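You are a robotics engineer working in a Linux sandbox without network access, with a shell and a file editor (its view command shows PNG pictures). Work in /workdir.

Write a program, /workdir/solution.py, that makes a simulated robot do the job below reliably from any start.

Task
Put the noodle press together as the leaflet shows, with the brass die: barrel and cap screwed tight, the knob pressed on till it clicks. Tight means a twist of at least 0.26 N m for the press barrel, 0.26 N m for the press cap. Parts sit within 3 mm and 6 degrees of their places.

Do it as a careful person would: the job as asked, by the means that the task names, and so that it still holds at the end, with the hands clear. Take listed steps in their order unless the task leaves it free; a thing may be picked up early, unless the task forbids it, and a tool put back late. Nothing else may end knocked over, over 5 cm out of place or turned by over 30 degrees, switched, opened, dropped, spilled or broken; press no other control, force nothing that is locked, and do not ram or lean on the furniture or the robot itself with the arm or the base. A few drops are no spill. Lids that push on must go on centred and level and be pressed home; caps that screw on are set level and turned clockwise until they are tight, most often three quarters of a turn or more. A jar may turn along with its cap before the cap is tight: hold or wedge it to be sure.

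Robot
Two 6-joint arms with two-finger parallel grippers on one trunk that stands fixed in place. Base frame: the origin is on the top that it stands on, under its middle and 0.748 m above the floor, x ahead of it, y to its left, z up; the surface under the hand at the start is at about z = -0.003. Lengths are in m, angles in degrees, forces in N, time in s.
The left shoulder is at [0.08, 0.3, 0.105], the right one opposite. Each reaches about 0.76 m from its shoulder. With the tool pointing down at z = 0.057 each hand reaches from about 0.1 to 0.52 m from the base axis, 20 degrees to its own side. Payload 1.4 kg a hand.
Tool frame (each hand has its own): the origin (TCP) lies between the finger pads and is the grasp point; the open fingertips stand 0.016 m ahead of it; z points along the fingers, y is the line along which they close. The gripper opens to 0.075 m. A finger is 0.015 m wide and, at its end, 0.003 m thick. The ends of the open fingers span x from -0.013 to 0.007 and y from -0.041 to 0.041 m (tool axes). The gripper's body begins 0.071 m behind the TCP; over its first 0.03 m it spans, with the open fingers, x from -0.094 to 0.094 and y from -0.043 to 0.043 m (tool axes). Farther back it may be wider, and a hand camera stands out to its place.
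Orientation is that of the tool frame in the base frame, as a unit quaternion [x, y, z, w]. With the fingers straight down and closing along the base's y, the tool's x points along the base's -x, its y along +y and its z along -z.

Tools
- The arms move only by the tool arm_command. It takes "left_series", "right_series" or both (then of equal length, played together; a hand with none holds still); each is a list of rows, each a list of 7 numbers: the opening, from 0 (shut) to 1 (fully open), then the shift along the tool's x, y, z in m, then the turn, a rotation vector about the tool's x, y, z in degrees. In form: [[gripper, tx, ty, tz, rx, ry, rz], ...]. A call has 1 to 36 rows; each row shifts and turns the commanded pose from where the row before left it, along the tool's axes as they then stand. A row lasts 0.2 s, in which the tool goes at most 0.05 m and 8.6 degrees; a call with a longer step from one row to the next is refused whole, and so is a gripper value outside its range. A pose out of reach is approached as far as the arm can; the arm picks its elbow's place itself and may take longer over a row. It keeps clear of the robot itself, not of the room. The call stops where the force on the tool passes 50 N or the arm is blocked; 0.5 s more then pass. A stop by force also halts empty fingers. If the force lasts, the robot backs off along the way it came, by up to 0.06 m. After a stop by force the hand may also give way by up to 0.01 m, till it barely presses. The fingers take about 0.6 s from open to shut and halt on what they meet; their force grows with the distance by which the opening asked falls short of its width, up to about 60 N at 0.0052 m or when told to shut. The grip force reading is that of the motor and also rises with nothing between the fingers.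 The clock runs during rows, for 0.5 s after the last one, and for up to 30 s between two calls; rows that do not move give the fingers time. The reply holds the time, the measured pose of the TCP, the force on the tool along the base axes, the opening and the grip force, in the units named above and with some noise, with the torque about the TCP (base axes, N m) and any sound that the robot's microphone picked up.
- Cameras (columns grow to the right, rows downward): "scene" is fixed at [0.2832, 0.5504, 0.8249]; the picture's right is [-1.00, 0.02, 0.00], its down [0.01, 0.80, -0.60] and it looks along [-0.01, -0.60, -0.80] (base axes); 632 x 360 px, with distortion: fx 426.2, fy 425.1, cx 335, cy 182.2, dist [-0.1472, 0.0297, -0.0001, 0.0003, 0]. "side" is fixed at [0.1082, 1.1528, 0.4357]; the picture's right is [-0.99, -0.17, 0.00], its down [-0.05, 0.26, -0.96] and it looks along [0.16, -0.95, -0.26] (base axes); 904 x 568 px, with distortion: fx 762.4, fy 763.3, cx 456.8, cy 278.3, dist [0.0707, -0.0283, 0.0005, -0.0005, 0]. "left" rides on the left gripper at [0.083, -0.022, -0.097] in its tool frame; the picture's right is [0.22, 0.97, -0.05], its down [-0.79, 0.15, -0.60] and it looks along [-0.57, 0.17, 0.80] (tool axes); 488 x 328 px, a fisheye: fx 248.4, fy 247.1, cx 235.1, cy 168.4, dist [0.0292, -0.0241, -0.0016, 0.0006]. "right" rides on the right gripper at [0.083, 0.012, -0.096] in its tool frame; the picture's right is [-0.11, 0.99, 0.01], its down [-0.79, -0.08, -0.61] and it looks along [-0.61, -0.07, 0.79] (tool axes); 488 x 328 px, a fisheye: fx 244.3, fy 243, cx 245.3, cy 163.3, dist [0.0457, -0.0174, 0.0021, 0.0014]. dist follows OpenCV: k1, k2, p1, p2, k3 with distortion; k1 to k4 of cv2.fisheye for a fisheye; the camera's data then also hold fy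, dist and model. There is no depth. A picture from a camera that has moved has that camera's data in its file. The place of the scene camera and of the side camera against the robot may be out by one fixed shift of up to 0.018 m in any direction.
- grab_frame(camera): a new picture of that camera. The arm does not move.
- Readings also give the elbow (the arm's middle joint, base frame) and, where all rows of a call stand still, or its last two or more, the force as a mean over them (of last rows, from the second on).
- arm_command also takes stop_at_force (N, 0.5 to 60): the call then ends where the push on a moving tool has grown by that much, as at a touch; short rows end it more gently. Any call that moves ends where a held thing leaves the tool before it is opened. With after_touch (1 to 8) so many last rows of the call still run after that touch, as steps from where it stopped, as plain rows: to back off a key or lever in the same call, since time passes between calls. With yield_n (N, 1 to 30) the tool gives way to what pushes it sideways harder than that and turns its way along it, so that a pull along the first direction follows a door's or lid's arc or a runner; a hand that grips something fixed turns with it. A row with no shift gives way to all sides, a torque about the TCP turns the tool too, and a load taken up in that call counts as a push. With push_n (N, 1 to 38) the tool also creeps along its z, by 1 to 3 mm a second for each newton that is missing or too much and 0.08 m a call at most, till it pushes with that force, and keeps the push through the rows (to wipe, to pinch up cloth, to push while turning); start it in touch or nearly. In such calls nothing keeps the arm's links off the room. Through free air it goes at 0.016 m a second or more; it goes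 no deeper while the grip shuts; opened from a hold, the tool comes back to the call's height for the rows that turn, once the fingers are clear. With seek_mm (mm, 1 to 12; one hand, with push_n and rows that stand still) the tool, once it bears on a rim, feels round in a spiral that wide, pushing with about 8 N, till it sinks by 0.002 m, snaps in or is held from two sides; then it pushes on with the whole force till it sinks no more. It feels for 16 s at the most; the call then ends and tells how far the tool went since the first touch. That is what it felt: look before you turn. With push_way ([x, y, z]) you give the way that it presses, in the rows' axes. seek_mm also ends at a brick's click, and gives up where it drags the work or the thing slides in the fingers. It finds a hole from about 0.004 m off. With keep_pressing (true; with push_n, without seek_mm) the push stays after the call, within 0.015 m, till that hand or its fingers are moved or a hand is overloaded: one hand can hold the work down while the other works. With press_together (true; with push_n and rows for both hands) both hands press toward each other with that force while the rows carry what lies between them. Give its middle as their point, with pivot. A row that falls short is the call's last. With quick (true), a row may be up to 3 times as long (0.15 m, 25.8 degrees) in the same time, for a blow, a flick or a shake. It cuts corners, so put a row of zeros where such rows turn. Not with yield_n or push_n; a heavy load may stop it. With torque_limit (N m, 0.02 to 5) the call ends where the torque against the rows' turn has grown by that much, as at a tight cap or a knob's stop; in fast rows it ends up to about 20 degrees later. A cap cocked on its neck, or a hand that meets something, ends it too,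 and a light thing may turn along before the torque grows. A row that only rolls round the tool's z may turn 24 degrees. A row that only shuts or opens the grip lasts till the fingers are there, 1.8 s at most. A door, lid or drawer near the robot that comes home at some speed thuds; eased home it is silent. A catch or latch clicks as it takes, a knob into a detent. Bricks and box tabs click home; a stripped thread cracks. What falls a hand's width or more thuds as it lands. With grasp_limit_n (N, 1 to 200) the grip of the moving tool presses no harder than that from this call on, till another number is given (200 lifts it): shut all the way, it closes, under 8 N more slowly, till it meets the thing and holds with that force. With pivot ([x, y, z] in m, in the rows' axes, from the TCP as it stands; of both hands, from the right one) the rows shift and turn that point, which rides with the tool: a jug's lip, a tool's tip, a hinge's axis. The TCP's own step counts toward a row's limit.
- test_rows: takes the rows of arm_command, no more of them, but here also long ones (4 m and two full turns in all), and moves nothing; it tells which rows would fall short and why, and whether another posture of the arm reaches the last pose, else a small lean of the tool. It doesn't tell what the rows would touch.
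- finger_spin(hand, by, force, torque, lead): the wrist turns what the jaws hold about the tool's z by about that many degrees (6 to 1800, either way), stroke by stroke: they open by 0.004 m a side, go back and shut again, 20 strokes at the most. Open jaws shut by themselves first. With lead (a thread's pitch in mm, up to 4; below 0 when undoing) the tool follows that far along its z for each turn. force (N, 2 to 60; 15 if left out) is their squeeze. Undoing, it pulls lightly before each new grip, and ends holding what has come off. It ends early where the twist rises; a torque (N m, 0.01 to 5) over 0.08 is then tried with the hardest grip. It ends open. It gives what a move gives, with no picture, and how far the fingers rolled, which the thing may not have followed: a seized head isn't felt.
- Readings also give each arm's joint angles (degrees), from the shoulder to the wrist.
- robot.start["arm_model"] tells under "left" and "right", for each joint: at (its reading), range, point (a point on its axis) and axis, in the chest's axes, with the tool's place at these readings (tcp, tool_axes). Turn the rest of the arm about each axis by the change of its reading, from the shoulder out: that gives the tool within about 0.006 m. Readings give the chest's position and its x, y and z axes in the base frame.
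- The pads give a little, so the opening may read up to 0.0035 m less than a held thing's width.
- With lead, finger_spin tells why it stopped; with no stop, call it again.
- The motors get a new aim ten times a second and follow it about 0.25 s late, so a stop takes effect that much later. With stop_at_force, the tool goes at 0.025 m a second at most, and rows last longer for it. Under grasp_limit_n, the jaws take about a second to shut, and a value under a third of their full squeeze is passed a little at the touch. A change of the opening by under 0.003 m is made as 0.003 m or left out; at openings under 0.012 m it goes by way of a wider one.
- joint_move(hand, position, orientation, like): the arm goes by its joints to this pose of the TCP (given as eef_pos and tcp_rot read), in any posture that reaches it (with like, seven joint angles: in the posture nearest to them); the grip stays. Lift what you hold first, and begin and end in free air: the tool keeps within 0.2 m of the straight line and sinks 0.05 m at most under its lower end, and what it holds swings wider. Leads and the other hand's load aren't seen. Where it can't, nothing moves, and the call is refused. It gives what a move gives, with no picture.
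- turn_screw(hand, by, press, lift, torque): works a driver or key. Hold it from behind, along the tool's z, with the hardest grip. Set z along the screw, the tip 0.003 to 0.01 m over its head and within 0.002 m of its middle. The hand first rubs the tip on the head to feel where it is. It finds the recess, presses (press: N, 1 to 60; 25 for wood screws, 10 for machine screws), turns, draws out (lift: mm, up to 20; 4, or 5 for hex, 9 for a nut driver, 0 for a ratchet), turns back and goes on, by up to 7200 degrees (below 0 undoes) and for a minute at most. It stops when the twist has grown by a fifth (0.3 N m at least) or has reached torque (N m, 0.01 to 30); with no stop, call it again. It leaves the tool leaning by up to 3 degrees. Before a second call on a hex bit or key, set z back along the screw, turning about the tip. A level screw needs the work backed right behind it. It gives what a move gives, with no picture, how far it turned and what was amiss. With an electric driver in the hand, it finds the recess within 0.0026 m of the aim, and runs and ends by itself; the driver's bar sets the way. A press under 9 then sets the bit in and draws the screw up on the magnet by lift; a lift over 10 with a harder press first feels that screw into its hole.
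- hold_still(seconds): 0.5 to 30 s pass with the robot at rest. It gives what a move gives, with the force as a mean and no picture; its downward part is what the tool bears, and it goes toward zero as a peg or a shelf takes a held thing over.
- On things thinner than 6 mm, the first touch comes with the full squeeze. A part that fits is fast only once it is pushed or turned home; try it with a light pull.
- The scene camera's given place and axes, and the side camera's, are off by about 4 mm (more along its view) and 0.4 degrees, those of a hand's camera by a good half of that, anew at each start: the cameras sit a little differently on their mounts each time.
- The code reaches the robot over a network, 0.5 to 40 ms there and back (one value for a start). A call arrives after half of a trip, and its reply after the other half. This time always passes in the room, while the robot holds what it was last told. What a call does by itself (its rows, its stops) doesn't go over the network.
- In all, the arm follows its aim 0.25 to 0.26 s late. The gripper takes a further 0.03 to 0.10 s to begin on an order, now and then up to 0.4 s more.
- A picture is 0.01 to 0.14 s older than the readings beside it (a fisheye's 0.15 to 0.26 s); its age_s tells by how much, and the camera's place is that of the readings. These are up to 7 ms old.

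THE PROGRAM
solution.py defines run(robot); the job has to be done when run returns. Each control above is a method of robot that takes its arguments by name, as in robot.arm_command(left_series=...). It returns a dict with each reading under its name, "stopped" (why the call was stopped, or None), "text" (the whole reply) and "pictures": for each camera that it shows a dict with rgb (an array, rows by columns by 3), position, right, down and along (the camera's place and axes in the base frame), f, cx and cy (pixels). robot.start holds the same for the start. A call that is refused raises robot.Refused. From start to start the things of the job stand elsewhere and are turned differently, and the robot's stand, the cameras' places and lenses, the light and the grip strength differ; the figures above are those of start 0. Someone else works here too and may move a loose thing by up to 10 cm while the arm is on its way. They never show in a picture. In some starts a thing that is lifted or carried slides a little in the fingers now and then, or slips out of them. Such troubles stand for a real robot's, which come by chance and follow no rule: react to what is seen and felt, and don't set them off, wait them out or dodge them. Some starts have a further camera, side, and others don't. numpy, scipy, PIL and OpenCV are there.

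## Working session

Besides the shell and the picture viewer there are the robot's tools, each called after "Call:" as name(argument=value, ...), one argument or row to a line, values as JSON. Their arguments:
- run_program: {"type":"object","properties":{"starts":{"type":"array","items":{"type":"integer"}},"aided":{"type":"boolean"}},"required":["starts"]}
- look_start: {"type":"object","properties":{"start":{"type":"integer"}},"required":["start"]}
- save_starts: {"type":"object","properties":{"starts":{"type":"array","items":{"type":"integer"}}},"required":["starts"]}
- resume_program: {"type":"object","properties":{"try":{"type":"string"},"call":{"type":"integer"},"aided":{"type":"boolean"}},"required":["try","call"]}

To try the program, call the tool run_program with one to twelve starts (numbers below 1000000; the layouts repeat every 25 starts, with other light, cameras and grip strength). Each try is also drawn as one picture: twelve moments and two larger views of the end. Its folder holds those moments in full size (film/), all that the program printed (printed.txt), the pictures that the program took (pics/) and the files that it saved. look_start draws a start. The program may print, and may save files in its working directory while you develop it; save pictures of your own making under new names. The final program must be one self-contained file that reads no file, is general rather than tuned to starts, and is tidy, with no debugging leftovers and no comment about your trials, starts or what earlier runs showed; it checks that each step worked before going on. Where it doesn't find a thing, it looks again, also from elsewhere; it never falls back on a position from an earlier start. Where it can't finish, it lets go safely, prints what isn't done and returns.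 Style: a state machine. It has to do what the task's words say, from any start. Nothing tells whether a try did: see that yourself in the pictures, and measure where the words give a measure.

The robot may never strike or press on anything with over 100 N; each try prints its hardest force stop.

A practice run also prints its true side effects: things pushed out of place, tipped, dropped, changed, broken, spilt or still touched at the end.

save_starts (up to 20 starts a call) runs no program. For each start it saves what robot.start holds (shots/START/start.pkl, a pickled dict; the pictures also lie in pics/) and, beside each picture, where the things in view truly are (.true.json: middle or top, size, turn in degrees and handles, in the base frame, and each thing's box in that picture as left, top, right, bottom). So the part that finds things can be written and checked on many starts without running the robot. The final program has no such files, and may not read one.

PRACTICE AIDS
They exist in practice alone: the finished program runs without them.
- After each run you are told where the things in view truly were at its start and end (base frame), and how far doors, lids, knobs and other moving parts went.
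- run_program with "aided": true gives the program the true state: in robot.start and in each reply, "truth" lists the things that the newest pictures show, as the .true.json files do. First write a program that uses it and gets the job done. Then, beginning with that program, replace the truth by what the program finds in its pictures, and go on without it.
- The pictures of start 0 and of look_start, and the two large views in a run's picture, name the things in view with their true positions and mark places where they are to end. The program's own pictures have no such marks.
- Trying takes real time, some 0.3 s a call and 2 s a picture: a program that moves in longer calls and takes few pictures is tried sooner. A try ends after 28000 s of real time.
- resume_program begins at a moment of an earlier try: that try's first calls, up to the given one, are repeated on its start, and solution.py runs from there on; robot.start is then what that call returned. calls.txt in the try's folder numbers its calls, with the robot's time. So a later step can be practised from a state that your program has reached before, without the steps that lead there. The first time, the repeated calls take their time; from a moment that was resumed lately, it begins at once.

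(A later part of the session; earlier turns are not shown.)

```bash
cd /workdir && cat src/p6_plan.py
```

```text
# ---------------------------------------------------------------------------------- planning

class Part:
    """How a part is held and where it goes, given in mm and degrees."""

    def __init__(self, width, holds, work_hold, waists, leans, guide, mouth, inside, rest, seat):
        self.width = width * MM                # between the fingers
        self.holds = np.array(holds) * MM      # heights of the fingertips over its foot, the best first
        self.work_hold = work_hold * MM        # the same for working on it where it sits on the press
        self.waists = np.array(waists) * MM    # heights along its axis at which it can be pinched however it lies
        self.leans = np.array(leans) * DEG     # of the fingers, the best first
        flat = holds[0] < 5
        self.pinch = np.array([-1, 0, 12 if flat else 4]) * MM                # where on the pads it sits
        self.depth = min(18 * MM - self.pinch[2], self.width / 2 + 3 * MM)    # of the fingertips under a waist
        self.safe_tilt = (28 if flat else 13) * DEG                           # from which it settles on its foot
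        self.guide = guide                     # what it goes into or over
        # Heights of its foot on the press:
        self.mouth = mouth * MM                # where it meets its guide
        self.inside = inside * MM              # from where on it can only go on to its place
        self.rest = rest * MM                  # where it rests by its own weight
        self.seat = seat * MM                  # where it is home

    def holding_pose(self, foot, hold, toward, lean):
        """The tool round the part, its fingertips that high over the ground under the part."""
        axes = leaning(toward, lean)
        return frame(foot - axes @ self.pinch * [1, 1, 0] + (hold - (FINGERTIPS @ axes[2]).min()) * UP, axes)


PARTS = {
    "die": Part(42.3, [1.5], 5, [3.7], [12, 18, 24, 30, 36, 41], "stand", 96.7, 98.5, 92, 92),
    "barrel": Part(46.9, [35, 60], 35, [49, 65], [20, 26, 32, 38, 44, 50], "stand", 99, 95, 92.3, 86.3),
    "piston": Part(9.1, [84, 70, 56], 88, [88, 65, 104, 40], [36, 42, 48, 54], "barrel", 180, 175, 100, 100),
    "cap": Part(55.4, [1.5], -2, [6.5], [26, 30, 34, 38, 41], "piston", 228.5, 210, 175.7, 169.7),
    "knob": Part(43.3, [13], 13, [26], [32, 36, 40, 44, 47], "piston", 228.5, 221, 216, 215),
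}
RELAY_LEANS = np.array([-44, -38, -30, -20, -8, 8, 20, 32, 38, 43]) * DEG
HANDY_REACH = 0.3
UPRIGHT = 0.65             # the cosine of the tilt up to which a held part is set down on its foot
FINGERTIPS = np.array([(4, 0, 17.6), (-6.2, 0, 16.3)]) * MM
GRIPPER_BALLS = np.array([(-60, 25, -92, 33), (-60, -25, -92, 33), (-12, 25, -88, 28), (-12, -25, -88, 28),
                          (40, 0, -108, 22), (-44, 0, -140, 40), (-44, 0, -195, 48), (-44, 0, -245, 48)]) * MM
FINGER_BALLS = np.array([(-1, 2, 11, 6), (-8, 4, -8, 14), (-20, 12, -35, 26), (-54, 12, -55, 18), (-84, 8, -63, 11)]) * MM
WRIST = np.array([-44, 0, -180]) * MM
STAND_CORNERS = np.array([(86, 10), (72, 80), (33, 83), (24, 90)]) * MM
# As the left hand meets them: the robot's middle, the foot of its own arm, and the other arm when parked.
ROBOT_POSTS = np.array([(0, 0, 0.05, 1), (0.06, 0.3, 0.06, 0.15), (0.06, -0.3, 0.08, 0.42), (0.02, -0.25, 0.08, 0.42)])


def facing(pose):
    """The heading of a tool whose closing line is about level."""
    return bearing(np.cross(pose[:3, 1], UP))


def stand_off(pose, share=1.0):
    """A pose clear of the part that this pose would hold, with the part in full view."""
    ahead = heading(facing(pose))
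    back = 0.06 * np.clip(1 + 3 * pose[:3, 2] @ ahead, -1, 1)
    return shifted(pose, share * (0.05 * UP - back * ahead))


@dataclass
class Grasp:
    hand: Hand
    part: Part
    foot: np.ndarray       # the ground under the part, as planned
    hold: float
    toward: float
    lean: float
    opening: float         # of the fingers as they come down
    cost: float
    waist: float = 0.0     # as in Part

    def pose(self, foot):
        return self.part.holding_pose(foot, self.hold, self.toward, self.lean)


def stretch(hand, place):
    """The cost of working far out."""
    return max(0, hand.distance(place) - 0.48) / 0.02


def nearest(hands, place):
    return min(hands, key=lambda hand: hand.distance(place))


def cheapest(grasps):
    return min(grasps, key=lambda grasp: grasp.cost, default=None)


class Planner:
    """Finds poses and ways that the arms reach and that keep clear of the things."""

    def __init__(self, world):
        self.world = world
        self.missing = {}      # for a lost thing, the post that it is likely to be in
        self.bumps = []        # of the ground round the part that is to be taken
        self.shunned = []      # headings from which the fingers have missed that part

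    def _posts(self, hand, but):
        """Upright cylinders round all that stands about (x, y, radius, top), but for as much of
        one part as goes between the fingers."""
        world = self.world
        posts = [*ROBOT_POSTS * [1, np.sign(hand.arm.foot[1]), 1, 1], *self.missing.values()]
        posts += [(x, y, 3 * MM, world.table + TRAY_RIM) for x, y, _ in self.bumps]
        for name in world.standing():
            pose, slim = world.pose(name), PARTS[name].width / 2 + 8 * MM if name == but else 0
            corners = STAND_CORNERS if name == "stand" else SHAPES[name].corners
            for radius, height in corners[corners[:, 0] > slim] * world.size:
                x, y, z = transform(pose, height * UP)
                posts.append((x, y, radius, z + radius * norm(pose[:2, 2])))
        return np.array(posts)

    @staticmethod
    def _wrist_motor(hand, pose):
        """A ball round the motor that stands out from the wrist, however the tool is rolled."""
        wrist = transform(pose, WRIST)
        outward = np.cross(pose[:3, 2], heading(hand.bearing(wrist) + 90 * DEG))
        return np.r_[wrist + 60 * MM * outward / norm(outward), 35 * MM]

    def clearance(self, hand, poses, but=None, gap=None):
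        """The least distance that a hand, with what it holds, keeps from things in these poses.
        Only the ends of the fingers, and what they hold, may come near the table."""
        fingers = FINGER_BALLS + [0, (gap or hand.gap) / 2, 0, 0]
        balls = [*GRIPPER_BALLS, (*self.world.mount(hand.side)[:3, 3], 24 * MM), *fingers, *(fingers * [1, -1, 1, 1])]
        aloft = [i for i, ball in enumerate(balls) if ball[2] < -60 * MM]
        for name in self.world.carried_by(hand.side):
            balls += [(*transform(self.world.place(name), height * UP), SHAPES[name].radius)
                      for height in np.arange(12 * MM, SHAPES[name].height + 6 * MM, 35 * MM)]
        balls, posts = np.array(balls), self._posts(hand, but)
        balls = np.array([[*np.c_[transform(pose, balls[:, :3]), balls[:, 3]], self._wrist_motor(hand, pose)]
                          for pose in poses])[:, :, None]
        beside = norm(balls[..., :2] - posts[:, :2], axis=-1) - posts[:, 2]
        from_posts = np.hypot(np.maximum(beside, 0), np.maximum(balls[..., 2] - posts[:, 3], 0)) - balls[..., 3]
        from_table = (balls[..., 2] - balls[..., 3])[:, aloft] - self.world.table - TRAY_FLOOR
        return min(from_posts.min(), 2 * from_table.min())

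    @staticmethod
    def raised(hand, pose, height=0.0):
        """The nearest pose within reach at that height or more: drawn in, leaning more outward,
        or else turned toward the wrist's easiest posture."""
        ahead = hand.bearing(pose[:3, 3])
        inward = -heading(ahead)
        pose = shifted(pose, max(0, height - pose[2, 3]) * UP)
        changes = sorted(product((0, 3, 6, 10, 15, -3, -6, -10), (0, 8, 16, 24, 32)), key=lambda c: 3 * abs(c[0]) + c[1])
        steps = [np.r_[0.01 * back * inward, np.cross(UP, inward) * lean * DEG] for back, lean in changes]
        easing = difference(frame(pose[:3, 3], leaning(ahead, 40 * DEG)), pose)
        others = (moved(pose, step) for step in [*steps[:9], *np.outer(np.linspace(0.1, 1, 10), easing), *steps[9:]])
        return next(filter(hand.reaches, others), pose)

    def route(self, hand, goal):
        """Poses that lead to the goal over whatever stands between."""
        start, routes = hand.pose, []
        wanted = min(0.035, self.clearance(hand, [start, goal]) - 2 * MM)
        lowest = max(start[2, 3], goal[2, 3])
        for height in [lowest, *np.arange(lowest + 0.03, 0.36, 0.03)]:
            stops = [start, self.raised(hand, start, height), self.raised(hand, goal, height), goal]
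            across = self.clearance(hand, hand.line(*stops[1:3], 0.015))
            ends = self.clearance(hand, hand.line(*stops[:2], 0.015) + hand.line(*stops[2:], 0.015))
            routes.append((min(across - 0.035, ends - wanted, 0), stops[1:]))
            if routes[-1][0] == 0:
                break
        return max(routes, key=lambda route: round(route[0], 3))[1]

    def vantage(self, hand, place, toward, lean):
        """The lowest clear pose over a place from which a hand overlooks the table; or None."""
        for height in np.arange(0.2, 0.36, 0.03):
            pose = self.raised(hand, frame(place * [1, 1, 0], leaning(toward, lean)), height)
            if hand.reaches(pose) and self.clearance(hand, [pose]) > 0.02:
                return pose
        return None

    def handy_place(self, hand, name):
        """Where a wrist turns freely: toward a part, but clear of the press."""
        ways = hand.bearing(self.world.footing(name)) + np.array([0, 20, -20, 40, -40, 60, -60]) * DEG
        places = [hand.arm.foot + HANDY_REACH * heading(way) for way in ways]
        return max(places, key=lambda place: min(norm(place - self.on_press(0)), 0.2))

    def on_press(self, height):
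        return self.world.position("stand") + height * self.world.size * UP

    def grasp(self, hand, name, foot, hold, lean, best=None, leeway=90):
        """The best grasp of a part at a place with this hold and lean; or None.  It heads away
        from the arm's foot, or as given by best, or up to leeway degrees aside of that."""
        part, grasps = PARTS[name], []
        opening = part.width * self.world.size + 0.012 if hold < TRAY_RIM else Hand.OPEN
        for swing in sorted(np.arange(-leeway, leeway + 1, 15) * DEG, key=abs):
            toward = swing + (hand.bearing(foot) if best is None else best)
            pose = part.holding_pose(foot, hold, toward, lean)
            poses = [pose, shifted(pose, 0.03 * UP), stand_off(pose)]
            room = self.clearance(hand, poses, but=name, gap=opening)
            if room > 0 and all(hand.reaches(p, 4 * DEG) for p in poses):
                cramped = max(0, 0.02 - room) / 0.004
                cramped += 5 * sum(abs(wrapped(toward - other)) < 25 * DEG for other in self.shunned)
                cost = cramped + 3 * abs(swing) / (leeway * DEG) + stretch(hand, foot)
                grasps.append(Grasp(hand, part, foot, hold, toward, lean, opening, cost))
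                if not cramped:
                    break
        return cheapest(grasps)

    def delivers(self, hand, part, hold, lean):
        """Whether a hand that holds a part so can bring it over its place on the press."""
        foot = self.on_press(part.mouth + 0.015)
        return hand.reaches(part.holding_pose(foot, hold, hand.bearing(foot), lean - 2 * DEG), 4 * DEG)

    def fallen(self, name):
        return name in self.world.carried_by("table") and tilt_of(self.world.pose(name)) > 6 * DEG

    def grasp_for_press(self, hands, name):
        """The best grasp with which a part goes straight to the press; or None."""
        part, grasps = PARTS[name], []
        for hand, (i, hold), (j, lean) in product(hands, enumerate(part.holds), enumerate(part.leans)):
            if not self.fallen(name) and self.delivers(hand, part, hold, lean):
                grasp = self.grasp(hand, name, self.world.footing(name), hold, lean)
                if grasp:
                    cost = grasp.cost + 2.5 * i + j + stretch(hand, self.on_press(0))
                    grasps.append(replace(grasp, cost=cost, waist=hold + part.depth))
        return cheapest(grasps)

    def grasp_on_press(self, hand, name):
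        """The grasp with which a hand works on a part that is on the press."""
        part, foot = PARTS[name], self.world.position(name)
        lean = next((lean for lean in part.leans if self.delivers(hand, part, part.holds[0], lean)), part.leans[-1])
        return Grasp(hand, part, foot, part.work_hold, hand.bearing(foot), lean, Hand.OPEN, 0.0)

    def _hold_at(self, name, axis, waist):
        """The hold that pinches a part at a waist while its axis points that way."""
        height = self.world.size * (waist * axis - SHAPES[name].ground(axis, waist))[2]
        return max(1.5 * MM, height - PARTS[name].depth)

    def _takes(self, hands, name):
        """Grasps that close across a part's axis, the best first, each with the part's tilt ahead."""
        pose, takes = self.world.pose(name), []
        axis, signs = pose[:3, 2], (1, -1) if self.fallen(name) else (0,)
        for hand, (i, waist), sign, lean in product(hands, enumerate(PARTS[name].waists), signs, RELAY_LEANS):
            across = (bearing(sign * axis), 30) if norm(sign * axis[:2]) > 0.1 else ()
            foot = self.world.footing(name, waist)
            take = self.grasp(hand, name, foot, self._hold_at(name, axis, waist), lean, *across)
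            if take:
                cost = take.cost + i + abs(lean - 20 * DEG) / (30 * DEG)
                takes.append((replace(take, waist=waist, cost=cost), sign * tilt_of(pose)))
        return sorted(takes, key=lambda pair: pair[0].cost)

    def _leave(self, hands, name, take, turn, spots):
        """The grasp that leaves a part on one of the spots, turned about the closing line; or None.
        A part that still lies is left crosswise to the nearest arm, whose wrist can then tip it up."""
        world, before = self.world, self.world.saved()
        place = inverse(take.pose(take.foot)) @ world.pose(name)
        axis = leaning(0, take.lean + turn) @ place[:3, 2]
        hold, leave = self._hold_at(name, axis, take.waist), None
        world.put(name, take.hand.side, place, np.zeros(6))
        for spot in spots:
            ahead = nearest(hands, spot).bearing(spot)
            ways = [()] if axis[2] > UPRIGHT else [(ahead + 90 * DEG, 15), (ahead - 90 * DEG, 15)]
            leaves = (self.grasp(take.hand, name, spot, hold, take.lean + turn, *way) for way in ways)
            leave = leave or cheapest(filter(None, leaves))
        world.restore(before)
        return leave

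    def relay(self, hands, name, spots):
        """Grasps for taking a part and for leaving it on one of the spots; or None.  A fallen part
        is turned up as far as a wrist can, and another is brought to the hand nearest to the press."""
        foot, taker = self.world.footing(name), nearest(hands, self.on_press(0))
        spots = [spot for spot in spots if norm(spot - foot) > 0.04]
        if self.fallen(name):
            spots.sort(key=lambda spot: abs(nearest(hands, spot).distance(spot) - HANDY_REACH) - min(norm(spot), 0.25))
        else:
            spots = [spot for spot in spots if taker.distance(spot) < max(0.5, taker.distance(foot) - 0.03)]
            spots.sort(key=lambda spot: abs(taker.distance(spot) - 0.38))
        spots = [spots[int(share ** 2 * len(spots))] for share in np.arange(0, 1, 0.08) if spots]
        best, least = None, np.inf
        for take, tilt in self._takes(hands, name) if spots else []:
            most, spare = (abs(tilt), PARTS[name].safe_tilt) if abs(tilt) < 120 * DEG else (abs(tilt) - 90 * DEG, 3 * DEG)
            for turn, cost in ((most, 0), (most - spare / 2, 1), (most - spare, 3), (0, 15)):
                turn, cost = np.sign(tilt) * max(turn, 0), cost + take.cost
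                if cost < least and abs(take.lean + turn) < 80 * DEG:
                    leave = self._leave(hands, name, take, turn, spots)
                    if leave and cost + leave.cost < least:
                        best, least = (take, leave), cost + leave.cost
        return best
```

```bash
cd /workdir && cat src/p7_job.py
```

```text
# ----------------------------------------------------------------------------------- the job

class State(Enum):
    SURVEY = auto()        # look over the table and find everything
    CHOOSE = auto()        # decide what is needed next
    SEARCH = auto()        # look for a thing that is missing
    PLAN = auto()          # look at the part from above and choose a grasp
    TAKE = auto()
    SET_DOWN = auto()      # put it down again, upright or nearer to that
    CARRY = auto()         # bring it to the press
    INSERT = auto()
    RELEASE = auto()
    CHECK = auto()         # see how the part sits on the press
    CENTRE = auto()        # a part that sits askew
    SCREW = auto()         # the barrel or the cap, till it is tight
    PRESS = auto()         # the knob, till it clicks
    FINISH = auto()
    END = auto()


FASTENINGS = {"barrel": State.SCREW, "cap": State.SCREW, "knob": State.PRESS}
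# Where a hand looks from: heading from its arm's foot (degrees, outward), distance, lean (degrees).
PARK = (55, 0.2, 18)
SWEEPS = ([(0, 0.28, 16), (-25, 0.36, 22), (-45, 0.27, 15), (-60, 0.16, 18), (-20, 0.16, 18), (20, 0.16, 18), PARK],
          [(-15, 0.24, 15), (-40, 0.4, 24), (-62, 0.25, 16), (-40, 0.12, 20), (0, 0.12, 20), (80, 0.2, 18), PARK])
PECKS = np.array([(0, 0), (-1.5, 0), (1.5, 0), (-3, 0), (3, 0), (0, 1.5), (0, -1.5)]) * MM    # ahead, aside
SLIDE_DOUBT = np.r_[4 * MM, 0.5 * MM, 4 * MM, 1.5 * DEG, 7 * DEG, 1.5 * DEG]    # of a part in the fingers
NUDGE_DOUBT = np.r_[8 * MM, 8 * MM, 0, 0, 0, 12 * DEG]                          # of a thing on the table
STUCK_DOUBT = np.r_[2 * MM, 2 * MM, 10 * MM, 5 * DEG, 5 * DEG, 0]               # of a part short of its seat
SEATED_DOUBT = np.r_[0.5 * MM, 0.5 * MM, 2 * MM, 0.4 * DEG, 0.4 * DEG, 0]
SNUG_TWIST, TIGHT_TWIST = 0.22, 0.52     # N m as read, which takes in some 0.1 of the joints' friction
RELAY_COST = 4.5
FEW_TROUBLES, MOST_TROUBLES = 5, 16      # with one part


class Job:
    """The state machine.  Each state is a method that returns the next one or raises Trouble,
    after which CHOOSE decides afresh from what the hand holds and what is known."""

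    def __init__(self, robot):
        self.robot, start = robot, robot.start
        arms = {side: Arm(start["arm_model"][side], np.array(start["chest position"])) for side in SIDES}
        self.world = World({side: inverse(arms[side].tool) @ camera_frame(start["pictures"][side]) for side in SIDES})
        self.hands = [Hand(robot, side, arms[side], self.world) for side in SIDES]
        self.planner = Planner(self.world)
        self.hand = self.hands[0]      # the one at work
        self.todo = list(PARTS)
        self.fastened = set()
        self.troubles = 0              # with the part whose turn it is
        self.misfits = 0               # how often it has sat askew
        self.grasp = None              # with which the part is taken
        self.leave = None              # with which it can be set down
        self.onward = None             # the state that deals with it while it is held

    @property
    def name(self):
        """The part whose turn it is."""
        return self.todo[0]

    @property
    def part(self):
        return PARTS[self.name]

    def run(self):
        state = State.SURVEY
        while state is not State.END:
            try:
                state = getattr(self, state.name.lower())()
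            except (Trouble, self.robot.Refused) as trouble:
                print(f"{state.name}: {trouble}")
                if isinstance(trouble, Lost):
                    self.forget(trouble.name)
                elif self.onward is State.CARRY:
                    self.onward = State.SET_DOWN
                self.troubles += 1
                state = State.CHOOSE if self.troubles < MOST_TROUBLES + 4 else State.END
        print(f"Not done: {', '.join(self.todo)}." if self.todo else "The press is together.")

    # Looking

    def forget(self, name):
        riders = self.world.carried_by("stand") if name == "stand" else []
        top = max([SHAPES[name].height] + [PARTS[rider].rest + SHAPES[rider].height for rider in riders])
        x, y, _ = transform(self.world.pose(name, self.hand.posture), UP * SHAPES[name].height / 2)
        self.planner.missing[name] = (x, y, 0.12, self.world.table + top * self.world.size)
        self.planner.shunned.clear()
        del self.world.things[name]

    def look(self):
        """A picture, with the fingers or what they hold fitted to it."""
        world, view = self.world, self.hand.look()
        if self.hand.gap > 0.072:
            world.fit(view, ["fingers"])
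        for name in world.carried_by(self.hand.side):
            slides = np.outer([0.012, 0.024, 0.036], -UP @ self.hand.pose[:3, :3])
            seen = world.track(view, [name], SLIDE_DOUBT, slides) >= PLAINLY
            slid = norm(world.value(name)[:3]) > 0.01 or norm(world.value(name)[3:]) > 12 * DEG
            if self.onward is State.CARRY and (slid or not seen):
                raise Trouble(f"the {name} has slid in the fingers")
        return view

    def look_at(self, name):
        """Makes sure where a thing is.  The press is fitted as a whole, or else without its newest part."""
        view, choices = self.look(), [[name]]
        press = ["stand"] + self.world.carried_by("stand")
        if name in press:
            choices = [press, [other for other in press if other != self.name]]
        if all(self.world.track(view, names, NUDGE_DOUBT) < PLAINLY for names in choices):
            raise Lost(choices[0][0])
        return view

    def look_round(self):
        """Makes sure where the part is, and that its neighbours have stayed where they were."""
        world, view = self.world, self.look_at(self.name)
        for other in world.carried_by("table") if self.troubles < FEW_TROUBLES else []:
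            if (other in self.todo[1:] and norm(world.position(other) - world.position(self.name)) < 0.22
                    and world.outline(view, [other]).share > 0.7 and world.track(view, [other], NUDGE_DOUBT) < 0.35):
                raise Lost(other)
        return view

    def go(self, pose, **options):
        self.hand.move(*self.planner.route(self.hand, self.planner.raised(self.hand, pose)), rest=2, **options)
        self.hand.catch_up()

    def post(self, outward, distance, lean):
        toward = outward * DEG * np.sign(self.hand.arm.foot[1])
        return self.planner.vantage(self.hand, self.hand.arm.foot + distance * heading(toward), toward, lean * DEG)

    def vantages(self, place):
        """Poses from which the hand looks down at a place from several sides."""
        back = np.clip(self.hand.distance(place) - 0.14, 0, 0.1)
        poses = [self.planner.vantage(self.hand, place - back * heading(toward), toward, 16 * DEG)
                 for toward in self.hand.bearing(place) + np.array([0, 35, -35]) * DEG]
        return [pose for pose in poses if pose is not None]

    def park(self):
        pose = self.post(*PARK)
        if pose is None:
            raise Trouble(f"the {self.hand.side} hand has no room to stand aside")
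        self.go(pose)

    def use(self, hand):
        """Only one hand at a time is over the work."""
        if hand is not self.hand:
            self.park()
            self.hand = hand

    def views_from(self, poses, **options):
        views = []
        for pose in poses:
            if pose is not None:
                self.go(pose, **options)
                views.append(self.look())
        return views

    def views_of(self, place):
        if self.hand.distance(place) > 0.55:
            self.use(nearest(self.hands, place))
        return self.views_from(self.vantages(place))

    def ground_at(self, place):
        """After each trouble it is looked at from another side."""
        poses = self.vantages(place)
        if poses:
            self.go(poses[int(self.troubles) % len(poses)])
        return Ground(self.world, self.look_round(), place)

    def sweep(self, posts):
        views = []
        for hand in sorted(self.hands, key=lambda hand: hand is not self.hand):
            self.use(hand)
            views += self.views_from([self.post(*post) for post in posts])
        return views

    # Handling

    def over(self, height, swing=0.0, offset=(0, 0), guide=None):
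        """The tool's pose that has the held part upright at a height on the press, in line with its guide."""
        foot, guide = self.planner.on_press(height), guide or self.part.guide
        foot[:2] = transform(self.world.pose(guide), UP * SHAPES[guide].height)[:2]
        toward = self.hand.bearing(foot) + swing
        place, axes = self.world.place(self.name), leaning(toward, self.grasp.lean)
        axes = rotation(turn_between(axes @ place[:3, 2], UP)) @ axes
        return frame(foot + rotation(UP * toward) @ [*offset, 0] - axes @ place[:3, 3], axes)

    def landing(self):
        """The tool's pose that has the held part on its spot; upright, if it is nearly so.
        As a last resort, that is right under the hand."""
        leave, place = self.leave, self.world.place(self.name)
        planned = leave.pose(leave.foot) if self.troubles < MOST_TROUBLES + 2 else self.hand.pose
        axis = (planned @ place)[:3, 2]
        for share in (1, 0.7, 0.4, 0) if axis[2] > UPRIGHT else (0,):
            pose = turned_about(planned, planned[:3, 3], share * turn_between(axis, UP))
            held = pose @ place
            ground = held[:3, 3] + self.world.size * SHAPES[self.name].ground(held[:3, 2], 0)
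            pose = shifted(pose, (leave.foot - ground) * UP)
            if self.hand.reaches(shifted(pose, 0.03 * UP)) and self.planner.clearance(self.hand, [pose]) > 0:
                break
        return pose

    def held_foot(self):
        return self.world.place(self.name)[:3, 3]

    def height(self):
        """Of the part's foot on the press, as in PARTS."""
        return (self.world.pose(self.name, self.hand.posture)[2, 3] - self.world.table) / self.world.size

    def after_touch(self):
        """A touch may have shifted the press, and the part in the fingers."""
        self.world.loosen("stand", NUDGE_DOUBT / 4)
        for name in self.world.carried_by(self.hand.side):
            self.world.loosen(name, SLIDE_DOUBT / 6)

    def close(self, force):
        self.hand.grip(0, force)
        if abs(self.hand.gap - self.part.width * self.world.size) > 2.5 * MM:
            raise Trouble(f"the fingers have missed the {self.name}")

    def let_go(self, opening):
        """Stops pressing before the fingers open, or they would drag the work along."""
        self.hand.follow([self.hand.pose] * 3)
        if opening > self.hand.gap + 0.02:
            self.hand.grip(self.hand.gap + 0.012)
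        self.hand.grip(opening)

    def step_back(self):
        hand = self.hand
        away = self.planner.raised(hand, stand_off(shifted(hand.pose, -0.015 * UP)))
        hand.move(shifted(hand.pose, 0.012 * UP), away, step=0.015)
        hand.grip(Hand.OPEN)

    def twist(self, axis):
        """The torque against a clockwise turn about an upright axis through this point."""
        return (self.hand.moment + np.cross(self.hand.position - axis, self.hand.force))[2]

    def around(self, swing, lift=0.0):
        """The tool round the part on the press, swung about its axis."""
        foot = self.world.position(self.name)
        return replace(self.grasp, toward=self.hand.bearing(foot) + swing).pose(foot + lift * UP)

    def swings(self, widest):
        """Those of up to widest either way that the hand reaches."""
        swings = [swing for swing in np.arange(-widest, widest + DEG, 5 * DEG)
                  if all(self.hand.reaches(self.around(swing, lift), 5 * DEG) for lift in (0, 0.016))]
        if len(swings) < 4:
            raise Trouble(f"the hand has no room to swing round the {self.name}")
        return swings

    def reach_round(self, swing):
        now = wrapped(facing(self.hand.pose) - facing(self.around(0)))
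        self.hand.move(*[self.around(angle, 0.012) for angle in np.linspace(now, swing, 8)], rest=2)
        self.look_at(self.name)
        self.hand.settle(self.around(swing))

    def stroke(self, widest, step, push, most):
        """Swings back, grips the part and turns it clockwise, at most till the twist is that much;
        returns the twist.  The push holds the stand fast on the table."""
        hand, swings = self.hand, self.swings(widest)
        self.reach_round(swings[-1])
        self.close(35 + push)
        span = swings[-1] - swings[0]
        start, axis, load = hand.goal, self.world.position(self.name), np.r_[-push * UP, 0, 0, 0]
        self.after_touch()
        self.world.loosen(self.name, SEATED_DOUBT / 3)
        hand.follow([start] * 3, load=load)
        for angle in np.linspace(0, span, round(span / step) + 1)[1:]:
            hand.move(turned_about(start, axis, -angle * UP), load=load, rest=0)
            twist = self.twist(axis)
            if twist > most - 0.04:
                hand.follow([hand.goal], load=load, rest=3)
                twist = (twist + self.twist(axis)) / 2
                if twist > most:
                    break
        self.let_go(Hand.OPEN)
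        return twist

    # The states

    def survey(self):
        for hand in self.hands:
            toward = hand.bearing(hand.position)
            hand.move(frame(hand.arm.foot + 0.3 * heading(toward) + 0.2 * UP, leaning(toward, 16 * DEG)))
        views = self.sweep(SWEEPS[0])
        for name in ("stand", "barrel", "piston", "cap", "knob", "die"):
            find(self.world, views, name)
        return State.CHOOSE

    def choose(self):
        world = self.world
        holding = any(world.carried_by(side) for side in SIDES)
        if holding:
            self.use(self.grasp.hand)
            if self.onward is not State.CARRY:
                return self.onward
        elif self.hand.opening < Hand.OPEN:
            self.let_go(self.grasp.opening)
            self.step_back()
        if not self.todo or self.troubles >= MOST_TROUBLES:
            return State.SET_DOWN if holding else State.FINISH
        if self.planner.missing or "stand" not in world.things or self.name not in world.things:
            return State.SEARCH
        if holding:
            return State.CARRY
        return State.CHECK if self.name in world.carried_by("stand") else State.PLAN

    def search(self):
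        """Looks where the thing was, then all over the table, then round each of the other things."""
        world, missing = self.world, self.planner.missing
        name = next(name for name in ("stand", *missing, self.name) if name not in world.things)
        near = np.r_[missing[name][:2], 0] if name in missing else None
        found = near is not None and find(world, self.views_of(near), name, near)
        if not found and name in ("stand", self.name):
            views = chain(map(self.sweep, SWEEPS), map(self.views_of, map(world.position, world.carried_by("table"))))
            found = any(find(world, some, name, near) for some in views)
            if not found:
                self.troubles += MOST_TROUBLES // 2
                if near is None or name == "stand" or norm((near - world.position("stand"))[:2]) > 0.03:
                    raise Trouble(f"the {name} is nowhere to be seen")
                world.put(name, "stand", frame(UP * self.part.rest), SEATED_DOUBT)
        missing.pop(name, None)
        if found and near is not None and norm((world.footing(name) - near)[:2]) > 0.11:
            raise Lost(name, "has strayed far and needs a closer look")
        return State.CHOOSE

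    def plan(self):
        """A part that has fallen over, or is awkward to take to the press, is first set down anew."""
        world, planner, name = self.world, self.planner, self.name
        for other in world.carried_by("table"):
            world.loosen(other, NUDGE_DOUBT / 8)
        likely = planner.grasp_for_press(self.hands, name)
        self.use(likely.hand if likely and likely.cost < RELAY_COST else nearest(self.hands, world.footing(name)))
        awkward = planner.fallen(name) or self.troubles >= FEW_TROUBLES
        places = [planner.handy_place(self.hand, name)] if awkward else []
        grounds = [self.ground_at(place) for place in places + [world.footing(name)]]
        bumps = [bump for ground in grounds for bump in ground.bumps()]
        spots = [spot for ground in grounds for spot in ground.bare_spots(anywhere=ground is not grounds[-1])]
        for planner.bumps in [bumps] if self.troubles < FEW_TROUBLES else [bumps, []]:
            grasp = planner.grasp_for_press(self.hands, name)
            saving = grasp.cost - RELAY_COST * (1 + self.troubles / 3) if grasp else np.inf
            relay = saving > 0 and planner.relay(self.hands, name, spots)
            if relay and relay[0].cost < saving:
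                self.grasp, self.leave, self.onward = *relay, State.SET_DOWN
                return State.TAKE
            if grasp:
                self.grasp, self.onward = grasp, State.CARRY
                self.leave = grasp if name in world.carried_by("table") else self.leave
                return State.TAKE
        raise Trouble(f"no hand gets at the {name}")

    def take(self):
        world, name, grasp, hand = self.world, self.name, self.grasp, self.grasp.hand

        def aim():
            return grasp.pose(world.footing(name, grasp.waist))

        self.use(hand)
        self.planner.shunned.append(grasp.toward)
        self.go(stand_off(aim()))
        self.look_round()
        hand.move(stand_off(aim(), 0.6), step=0.015, rest=2)
        self.look_round()
        hand.grip(grasp.opening)
        hand.settle(shifted(aim(), 0.011 * UP))
        self.look_round()
        if hand.lower(aim(), step=1.6 * MM) and hand.position[2] > aim()[2, 3] + 4 * MM:
            raise Trouble(f"the fingers meet something beside the {name}")
        self.close(30)
        self.planner.shunned.clear()
        depth = self.part.mouth - self.height() if name in world.carried_by("stand") else 0
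        place = inverse(hand.pose) @ world.pose(name)
        axes, waist = rotation([0, np.arctan2(place[0, 2], place[2, 2]), 0]), grasp.waist * UP
        world.put(name, hand.side, frame(transform(place, waist) * [1, 0, 1] - axes @ waist, axes), SLIDE_DOUBT / 3)
        hand.move(shifted(hand.pose, max(0.025, depth + 0.01) * UP), step=0.01, rest=2)
        self.look()
        return State.CHOOSE

    def set_down(self):
        """A part is turned high up.  The last of the way is by touch, as it may hang lower than it
        seems.  Unless it is left on its foot, it has to be looked for."""
        world, hand, name, spot = self.world, self.hand, self.name, self.leave.foot
        if norm(difference(self.landing(), hand.pose)[3:]) > 75 * DEG:
            self.views_from([self.planner.vantage(hand, spot, hand.bearing(spot), 20 * DEG)], step=0.02)
        if norm(difference(shifted(self.landing(), 0.025 * UP), hand.pose) * np.repeat([1, 0.2], 3)) > 0.04:
            self.views_from([shifted(self.landing(), 0.05 * UP)], step=0.015)
            hand.settle(shifted(self.landing(), 0.02 * UP), self.held_foot())
        hand.lower(shifted(self.landing(), -0.01 * UP), self.held_foot(), step=2 * MM)
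        pose = world.pose(name, hand.posture)
        if tilt_of(pose) < 6 * DEG:
            world.put(name, "table", frame([*pose[:2, 3], spot[2] - world.table]), [3 * MM, 3 * MM, 0.3 * MM, 0, 0, 0])
        else:
            self.forget(name)
        self.let_go(self.leave.opening)
        self.step_back()
        self.troubles += 0.5
        return State.CHOOSE

    def carry(self):
        """Ends with looks from two sides, as one picture tells distance poorly.
        The piston hangs so low that the press shows only from some way back."""
        def short_of_press(back, swing):
            pose = self.over(self.part.mouth + 0.018, swing)
            return shifted(pose, -back * heading(facing(pose)))

        back = 0.1 if self.name == "piston" else 0
        self.go(shifted(short_of_press(max(back, 0.07), 0), 4 * MM * UP), step=0.02)
        self.look_at("stand")
        for swing in (-35 * DEG, 35 * DEG):
            poses = (short_of_press(back, share * swing) for share in (1, 0.6))
            for pose in [pose for pose in poses if self.hand.reaches(pose)][:1]:
                self.hand.move(pose, step=0.02, rest=2)
                self.look_at("stand")
        return State.INSERT

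    def insert(self):
        """Where the part meets a rim it is lifted and tried again a little to one side."""
        hand, part = self.hand, self.part
        for offset in PECKS:
            hand.settle(self.over(part.mouth + 6 * MM, offset=offset), self.held_foot())
            self.look_at("stand")
            touched = hand.lower(self.over(part.inside - 0.012, offset=offset), self.held_foot())
            self.after_touch()
            if self.height() < part.inside:
                break
        else:
            raise Trouble(f"the {self.name} does not go on")
        self.onward = State.RELEASE
        if not touched or self.height() > part.rest + 0.01:
            bottom = self.over(part.rest - 3 * MM, offset=offset, guide="stand")
            hand.lower(bottom, self.held_foot(), step=3 * MM, give=6 * MM)
        return State.RELEASE

    def release(self):
        self.world.put(self.name, "stand", frame(UP * self.part.rest), SEATED_DOUBT)
        self.after_touch()
        self.let_go(Hand.OPEN)
        self.step_back()
        return State.CHECK

    def check(self):
        """Two of three looks from different sides decide."""
        world, name, part = self.world, self.name, self.part
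        self.use(nearest(self.hands, world.position(name)))
        self.grasp = self.planner.grasp_on_press(self.hand, name)
        before, verdicts = world.saved(), []
        for swing in np.array([0, 30, -30]) * DEG:
            world.restore(before)
            if swing or norm(self.hand.position - world.position(name)) > 0.18:
                self.go(stand_off(self.around(swing)))
            seen = world.track(self.look_at(name), [name], STUCK_DOUBT) > 0.4
            resting = seen and tilt_of(world.pose(name)) < 3.5 * DEG and self.height() < part.rest + 3 * MM
            if resting in verdicts:
                break
            verdicts.append(resting)
        if name == "knob" and any(hand.clicked for hand in self.hands):
            self.fastened.add(name)
        if name not in self.fastened:
            if not seen:
                raise Lost(name, "is not on the press")
            if not resting:
                print(f"CHECK: the {name} sits askew")
                self.troubles += 1
                self.misfits += 1
                return State.CENTRE if self.misfits % 3 and self.height() < part.rest + 0.01 else State.PLAN
            if name in FASTENINGS:
                return FASTENINGS[name]
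        elif self.height() > part.seat + 3 * MM:
            self.fastened.remove(name)
            raise Trouble(f"the {name} is fast short of its seat")
        world.loosen("piston", SEATED_DOUBT / 2)
        self.todo.pop(0)
        self.troubles = self.misfits = 0
        for hand in self.hands:
            hand.clicked = False
        return State.CHOOSE

    def centre(self):
        """Light pinches from three sides let a part that has caught on a rim drop into its place."""
        self.world.put(self.name, "stand", frame(UP * self.part.rest), np.zeros(6))
        swings = self.swings(55 * DEG)
        for swing in (swings[-1], swings[0], np.mean(swings)):
            self.reach_round(swing)
            self.hand.grip(self.part.width * self.world.size - 3 * MM, 10)
            self.after_touch()
            self.let_go(Hand.OPEN)
        return State.RELEASE

    def screw(self):
        """Long strokes run the thread down; a slow one with a fresh grip makes it tight.
        If the stand turns along before that, the next stroke pushes harder."""
        twist, push = 0.0, 28
        for _ in range(24):
            if twist < SNUG_TWIST:
                twist = self.stroke(60 * DEG, 12 * DEG, 12, SNUG_TWIST)
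                continue
            twist = self.stroke(15 * DEG, 3 * DEG, push, TIGHT_TWIST)
            if twist > TIGHT_TWIST - 0.06:
                self.fastened.add(self.name)
                break
            push = min(push + 6, 40)
        self.step_back()
        if self.name not in self.fastened:
            raise Trouble(f"the {self.name} does not get tight")
        return State.CHECK

    def press(self):
        """Follows the arm as it gives way, and pushes a little ahead, too: that spares the wrist."""
        hand = self.hand
        self.reach_round(0)
        self.close(60)
        self.after_touch()
        pose = hand.pose
        for force in range(8, 56, 3):
            sunk = np.clip(pose[2, 3] - hand.position[2], 0, 0.025)
            way = (0.06 + force / 300) * heading(facing(pose)) - UP
            hand.follow([shifted(pose, -sunk * UP)] * 2, load=np.r_[force * way, 0, 0, 0], rest=2)
            if hand.clicked or hand.force[2] > 42:
                break
        hand.follow([pose] * 4)
        self.let_go(Hand.OPEN)
        self.step_back()
        if not hand.clicked:
            self.troubles += 2
            raise Trouble("the knob does not click")
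        return State.CHECK

    def finish(self):
        self.park()
        return State.END


def run(robot):
    Job(robot).run()
```

```bash
cd /workdir && cat src/p5_hand.py
```

```text
# -------------------------------------------------------------------------------------- arms

class Trouble(Exception):
    """A step did not work."""


class Lost(Trouble):
    """A thing is not where it was."""

    def __init__(self, name, how="is not where it was"):
        super().__init__(f"the {name} {how}")
        self.name = name


class Arm:
    """The kinematics of one arm, from the robot's own model."""
    USED = [0, 1, 3, 4, 5, 6]
    LINK_WEIGHTS = np.array([14.0, 10.0, 4.4, 3.9, 6.9])
    MARGIN = 2.5 * DEG

    def __init__(self, model, chest):
        self.rest = np.array(model["at"])[self.USED] * DEG
        self.low, self.high = np.array(model["range"])[self.USED].T * DEG
        self.points = np.array(model["point"])[self.USED] + chest
        self.axes = np.array(model["axis"])[self.USED]
        self.axes /= norm(self.axes, axis=1, keepdims=True)
        self.tool = frame(np.add(model["tcp"], chest), rotation(rotation_vector(np.array(model["tool_axes"]).T)))
        self.foot = self.points[0] * [1, 1, 0]

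    def forward(self, joints):
        """The tool's pose, its Jacobian and the places of the joints."""
        link, axes, points = np.eye(4), np.zeros((6, 3)), np.zeros((6, 3))
        for i, angle in enumerate(joints - self.rest):
            axes[i], points[i] = link[:3, :3] @ self.axes[i], transform(link, self.points[i])
            turn = rotation(self.axes[i] * angle)
            link = link @ frame(self.points[i] - turn @ self.points[i], turn)
        pose = link @ self.tool
        return pose, np.vstack([np.cross(axes, pose[:3, 3] - points).T, axes.T]), points

    def posture(self, joints, way):
        pose, jacobian, points = self.forward(joints)
        masses = np.array([points[1:3].mean(0), points[2:4].mean(0), points[4], points[5],
                           transform(pose, [-0.04, 0, -0.09])])
        carried = self.LINK_WEIGHTS * (np.arange(5) >= np.arange(6)[:, None] - 1)
        levers = carried @ masses - carried.sum(1, keepdims=True) * points
        return Posture(pose, joints, jacobian, (np.cross(UP, levers) * jacobian[3:].T).sum(1), way)

    def solve(self, pose, joints=None, margin=MARGIN):
        """Joint angles that give the pose, or None."""
        if joints is None:
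            joints = np.array([0, 15, 85, 55, 90, 0]) * DEG
            joints[0] = bearing(pose[:3, 3] - self.foot) * self.axes[0, 2]
        low = np.maximum(self.low + margin, [-np.inf, -np.inf, 22 * DEG + 2 * margin, -np.inf, -np.inf, -np.inf])
        scale = np.repeat([1, 0.2], 3)
        for _ in range(25):
            reached, jacobian, _ = self.forward(joints)
            miss, jacobian = difference(pose, reached) * scale, jacobian * scale[:, None]
            if norm(miss) < 0.02 * MM:
                return joints
            damping = (1e-6 + 0.02 * miss @ miss) * np.eye(6)
            step = jacobian.T @ np.linalg.solve(jacobian @ jacobian.T + damping, miss)
            joints = np.clip(joints + step / max(1, 2 * np.abs(step).max()), low, self.high - margin)
        return None


def camera_frame(picture):
    axes = np.array([picture["right"], picture["down"], picture["along"]], float).T
    return frame(picture["position"], rotation(rotation_vector(axes)))


class Hand:
    """Moves one arm.  All poses given to it are true ones: it allows for the estimated errors of
    the readings, for how far the arm trails and, when asked to push, for the joints' softness."""
    OPEN = 0.075
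    STIFFNESS = np.array([350, 400, 350, 12, 10, 10.0])    # N m a radian
    MOST_BEND = 25 * DEG                                    # of a joint; with more, the arm counts as blocked

    def __init__(self, robot, side, arm, world):
        self.robot, self.side, self.arm, self.world = robot, side, arm, world
        self.opening = self.OPEN
        self.way = np.zeros(6)         # as in Posture
        self.trim = np.zeros(6)        # by which the commands lead the tool
        self.load = np.zeros(6)        # the force and torque that the tool is to exert
        self.drag = 0.0                # the upward force that is read on the way down through free air
        self.clicked = False
        self._read(robot.start)
        self.aim = self.posture.joints
        self.command = self.posture.pose

    def _read(self, reply):
        side = self.side
        pose = frame(reply[side + "_eef_pos"], Rotation.from_quat(reply[side + "_tcp_rot"]).as_matrix())
        joints = np.array(reply[side + "_joint angles"])[Arm.USED] * DEG
        reached, jacobian, _ = self.arm.forward(joints)
        miss = difference(pose, reached) * np.repeat([1, 0.4], 3)
        self.posture = self.arm.posture(joints + np.linalg.lstsq(jacobian, miss, rcond=0.01)[0], self.way)
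        self.gap = reply[side + "_finger_gap"]
        self.force = np.array(reply[side + "_force"])
        self.moment = np.array(reply[side + "_moment"])
        self.clicked |= any(sound in str(reply.get("heard")) for sound in ("click", "snap"))

    @property
    def pose(self):
        return self.world.tool(self.side, self.posture)

    @property
    def position(self):
        return self.pose[:3, 3]

    @property
    def goal(self):
        """The pose that the tool was last sent to."""
        return self.world.tool(self.side, self.arm.posture(self.aim, self.way))

    def bearing(self, point):
        return bearing(point - self.arm.foot)

    def distance(self, point):
        return norm((point - self.arm.foot)[:2])

    def joints_for(self, pose, near=None, margin=Arm.MARGIN):
        """Joint readings at which the tool truly has this pose, or None."""
        joints = self.arm.solve(pose, margin=-3 * DEG) if near is None else near
        for limit in (-3 * DEG, margin):
            if joints is None:
                break
            error = self.world.tool_error(self.side, self.arm.posture(joints, self.way))
            joints = self.arm.solve(moved(pose, -error), joints, limit)
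        return joints

    def reaches(self, pose, margin=1.2 * Arm.MARGIN):
        return self.joints_for(pose, margin=margin) is not None

    def _send(self, commands, **options):
        """Plays commanded poses as rows."""
        rows = []
        for command in commands:
            step = difference(command, self.command)
            count = int(max(norm(step[:3]) / 0.048, norm(step[3:]) / (8.4 * DEG))) + 1
            for _ in range(count):
                back = self.command[:3, :3].T
                rows.append(np.r_[self.opening / self.OPEN, back @ step[:3] / count,
                                  back @ step[3:] / count / DEG].tolist())
                self.command = moved(self.command, step / count)
        for first in range(0, len(rows), 36):
            reply = self.robot.arm_command(**{self.side + "_series": rows[first:first + 36]}, **options)
            self._read(reply)
            stopped = reply["stopped"] or "".join(line for line in reply["text"].splitlines() if "out of reach" in line)
            if stopped:
                self.aim, self.load = self.posture.joints, np.zeros(6)
                self.command = self.posture.pose if reply["stopped"] else moved(self.posture.pose, self.trim)
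            for name in self.world.carried_by(self.side):
                if self.gap < 3 * MM or "left the tool" in stopped:
                    raise Lost(name, "has slipped out of the fingers")
            if stopped:
                raise Trouble(stopped)

    def _drive(self, path, load=np.zeros(6), rest=1):
        """Follows joint angles, one set a row, while the force and torque that the tool
        is to exert change evenly to load."""
        commands = []
        for i, joints in enumerate(path):
            self.way = np.clip(self.way + (joints - self.aim) / (0.3 * DEG), -1, 1)
            self.aim = joints
            exerted = self.load + (load - self.load) * (i + 1) / len(path)
            bend = self.arm.forward(joints)[1].T @ exerted / self.STIFFNESS
            room = np.where(bend > 0, self.arm.high - joints, joints - self.arm.low) - 2 * DEG
            bend /= max(1, *np.abs(bend) / np.clip(room, 0.1 * DEG, self.MOST_BEND))
            commands.append(moved(self.arm.forward(joints + bend)[0], self.trim))
        self.load = load
        self._send(commands + commands[-1:] * rest)

    def follow(self, poses, **options):
        """Goes through the poses, one a row; the joints turn evenly past those out of reach."""
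        path = [self.aim]
        for i, pose in enumerate(poses):
            joints = self.joints_for(pose, path[-1])
            if joints is not None:
                path[-1:] = np.linspace(path[-1], joints, i + 3 - len(path))
            elif pose is poses[-1]:
                raise Trouble(f"the {self.side} hand cannot reach its goal")
        self._drive(path[1:], **options)

    def line(self, start, end, step):
        """Poses from start to end; long ways curve round the foot of the arm."""
        swing = wrapped(self.bearing(end[:3, 3]) - self.bearing(start[:3, 3]))
        rest = difference(turned_about(end, self.arm.foot, -swing * UP), start)
        length = norm(rest[:3]) + abs(swing) * self.distance(end[:3, 3])
        count = int(max(length / step, norm(difference(end, start)[3:]) / (3.5 * step))) + 1
        return [turned_about(moved(start, rest * share), self.arm.foot, swing * share * UP)
                for share in np.arange(1, count + 1) / count]

    def move(self, *poses, step=0.035, **options):
        """Goes through the poses, at most step a row."""
        starts = (self.goal, *poses)
        self.follow([p for start, end in zip(starts, poses) for p in self.line(start, end, step)], **options)

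    def catch_up(self):
        """In free air: makes up for it if the tool has come to rest far from its goal."""
        miss = difference(self.goal, self.pose)
        if norm(miss[:3]) > 10 * MM or norm(miss[3:]) > 3 * DEG:
            self.trim += miss
            self.follow([self.goal], rest=2)

    def _steps_down(self, pose, point, step):
        """Goes down to the pose, steering a point of the tool onto its plumb line.
        Yields after each step how far that point has stayed behind."""
        height = max(0, self.goal[2, 3] - pose[2, 3])
        for left in np.linspace(height, 0, int(height / step) + 2)[1:]:
            goal = shifted(pose, left * UP)
            self.follow([goal], rest=0)
            miss = transform(goal, point) - transform(self.pose, point)
            yield -miss[2]
            self.trim[:2] += np.clip(0.5 * miss[:2], -MM, MM)

    def settle(self, pose, point=np.zeros(3)):
        """Comes down to a pose in free air, learning how far the arm trails on that way."""
        self.move(shifted(pose, 26 * MM * UP), shifted(pose, 7 * MM * UP), step=0.008)
        miss = difference(self.goal, self.pose)
        if miss[2] < -12 * MM:
            raise Trouble(f"something holds up the {self.side} hand")
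        self.trim += miss
        self.drag = self.force[2]
        for lag in self._steps_down(pose, point, 1.6 * MM):
            self.trim[2] -= np.clip(0.4 * lag, -0.7 * MM, 0.7 * MM)

    def lower(self, pose, point=np.zeros(3), step=1.3 * MM, give=3.5 * MM):
        """Goes on down to the pose, unless something holds it back by about give; tells if so."""
        for lag in self._steps_down(pose, point, step):
            if lag > give or lag > 0.35 * give and self.force[2] > self.drag + 1.3 * give / MM:
                return True
            if lag < 0.3 * MM:
                self.drag = max(self.drag, self.force[2])
            self.trim[2] -= 0.5 * min(lag + 0.8 * MM, 0)
        return False

    def grip(self, opening, force=200):
        self.opening = float(np.clip(opening, 0, self.OPEN))
        self._send([self.command] * 3, grasp_limit_n=force)

    def look(self):
        picture = self.robot.grab_frame(camera=self.side)["pictures"][self.side]
        self.posture = self.arm.posture(self.posture.joints, self.way)
        self.posture.pose = camera_frame(picture) @ inverse(self.world.mounts[self.side])
        view = View(picture, self.side, self.posture, self.world.mount(self.side), self.gap)
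        self.world.begin(view)
        return view
```

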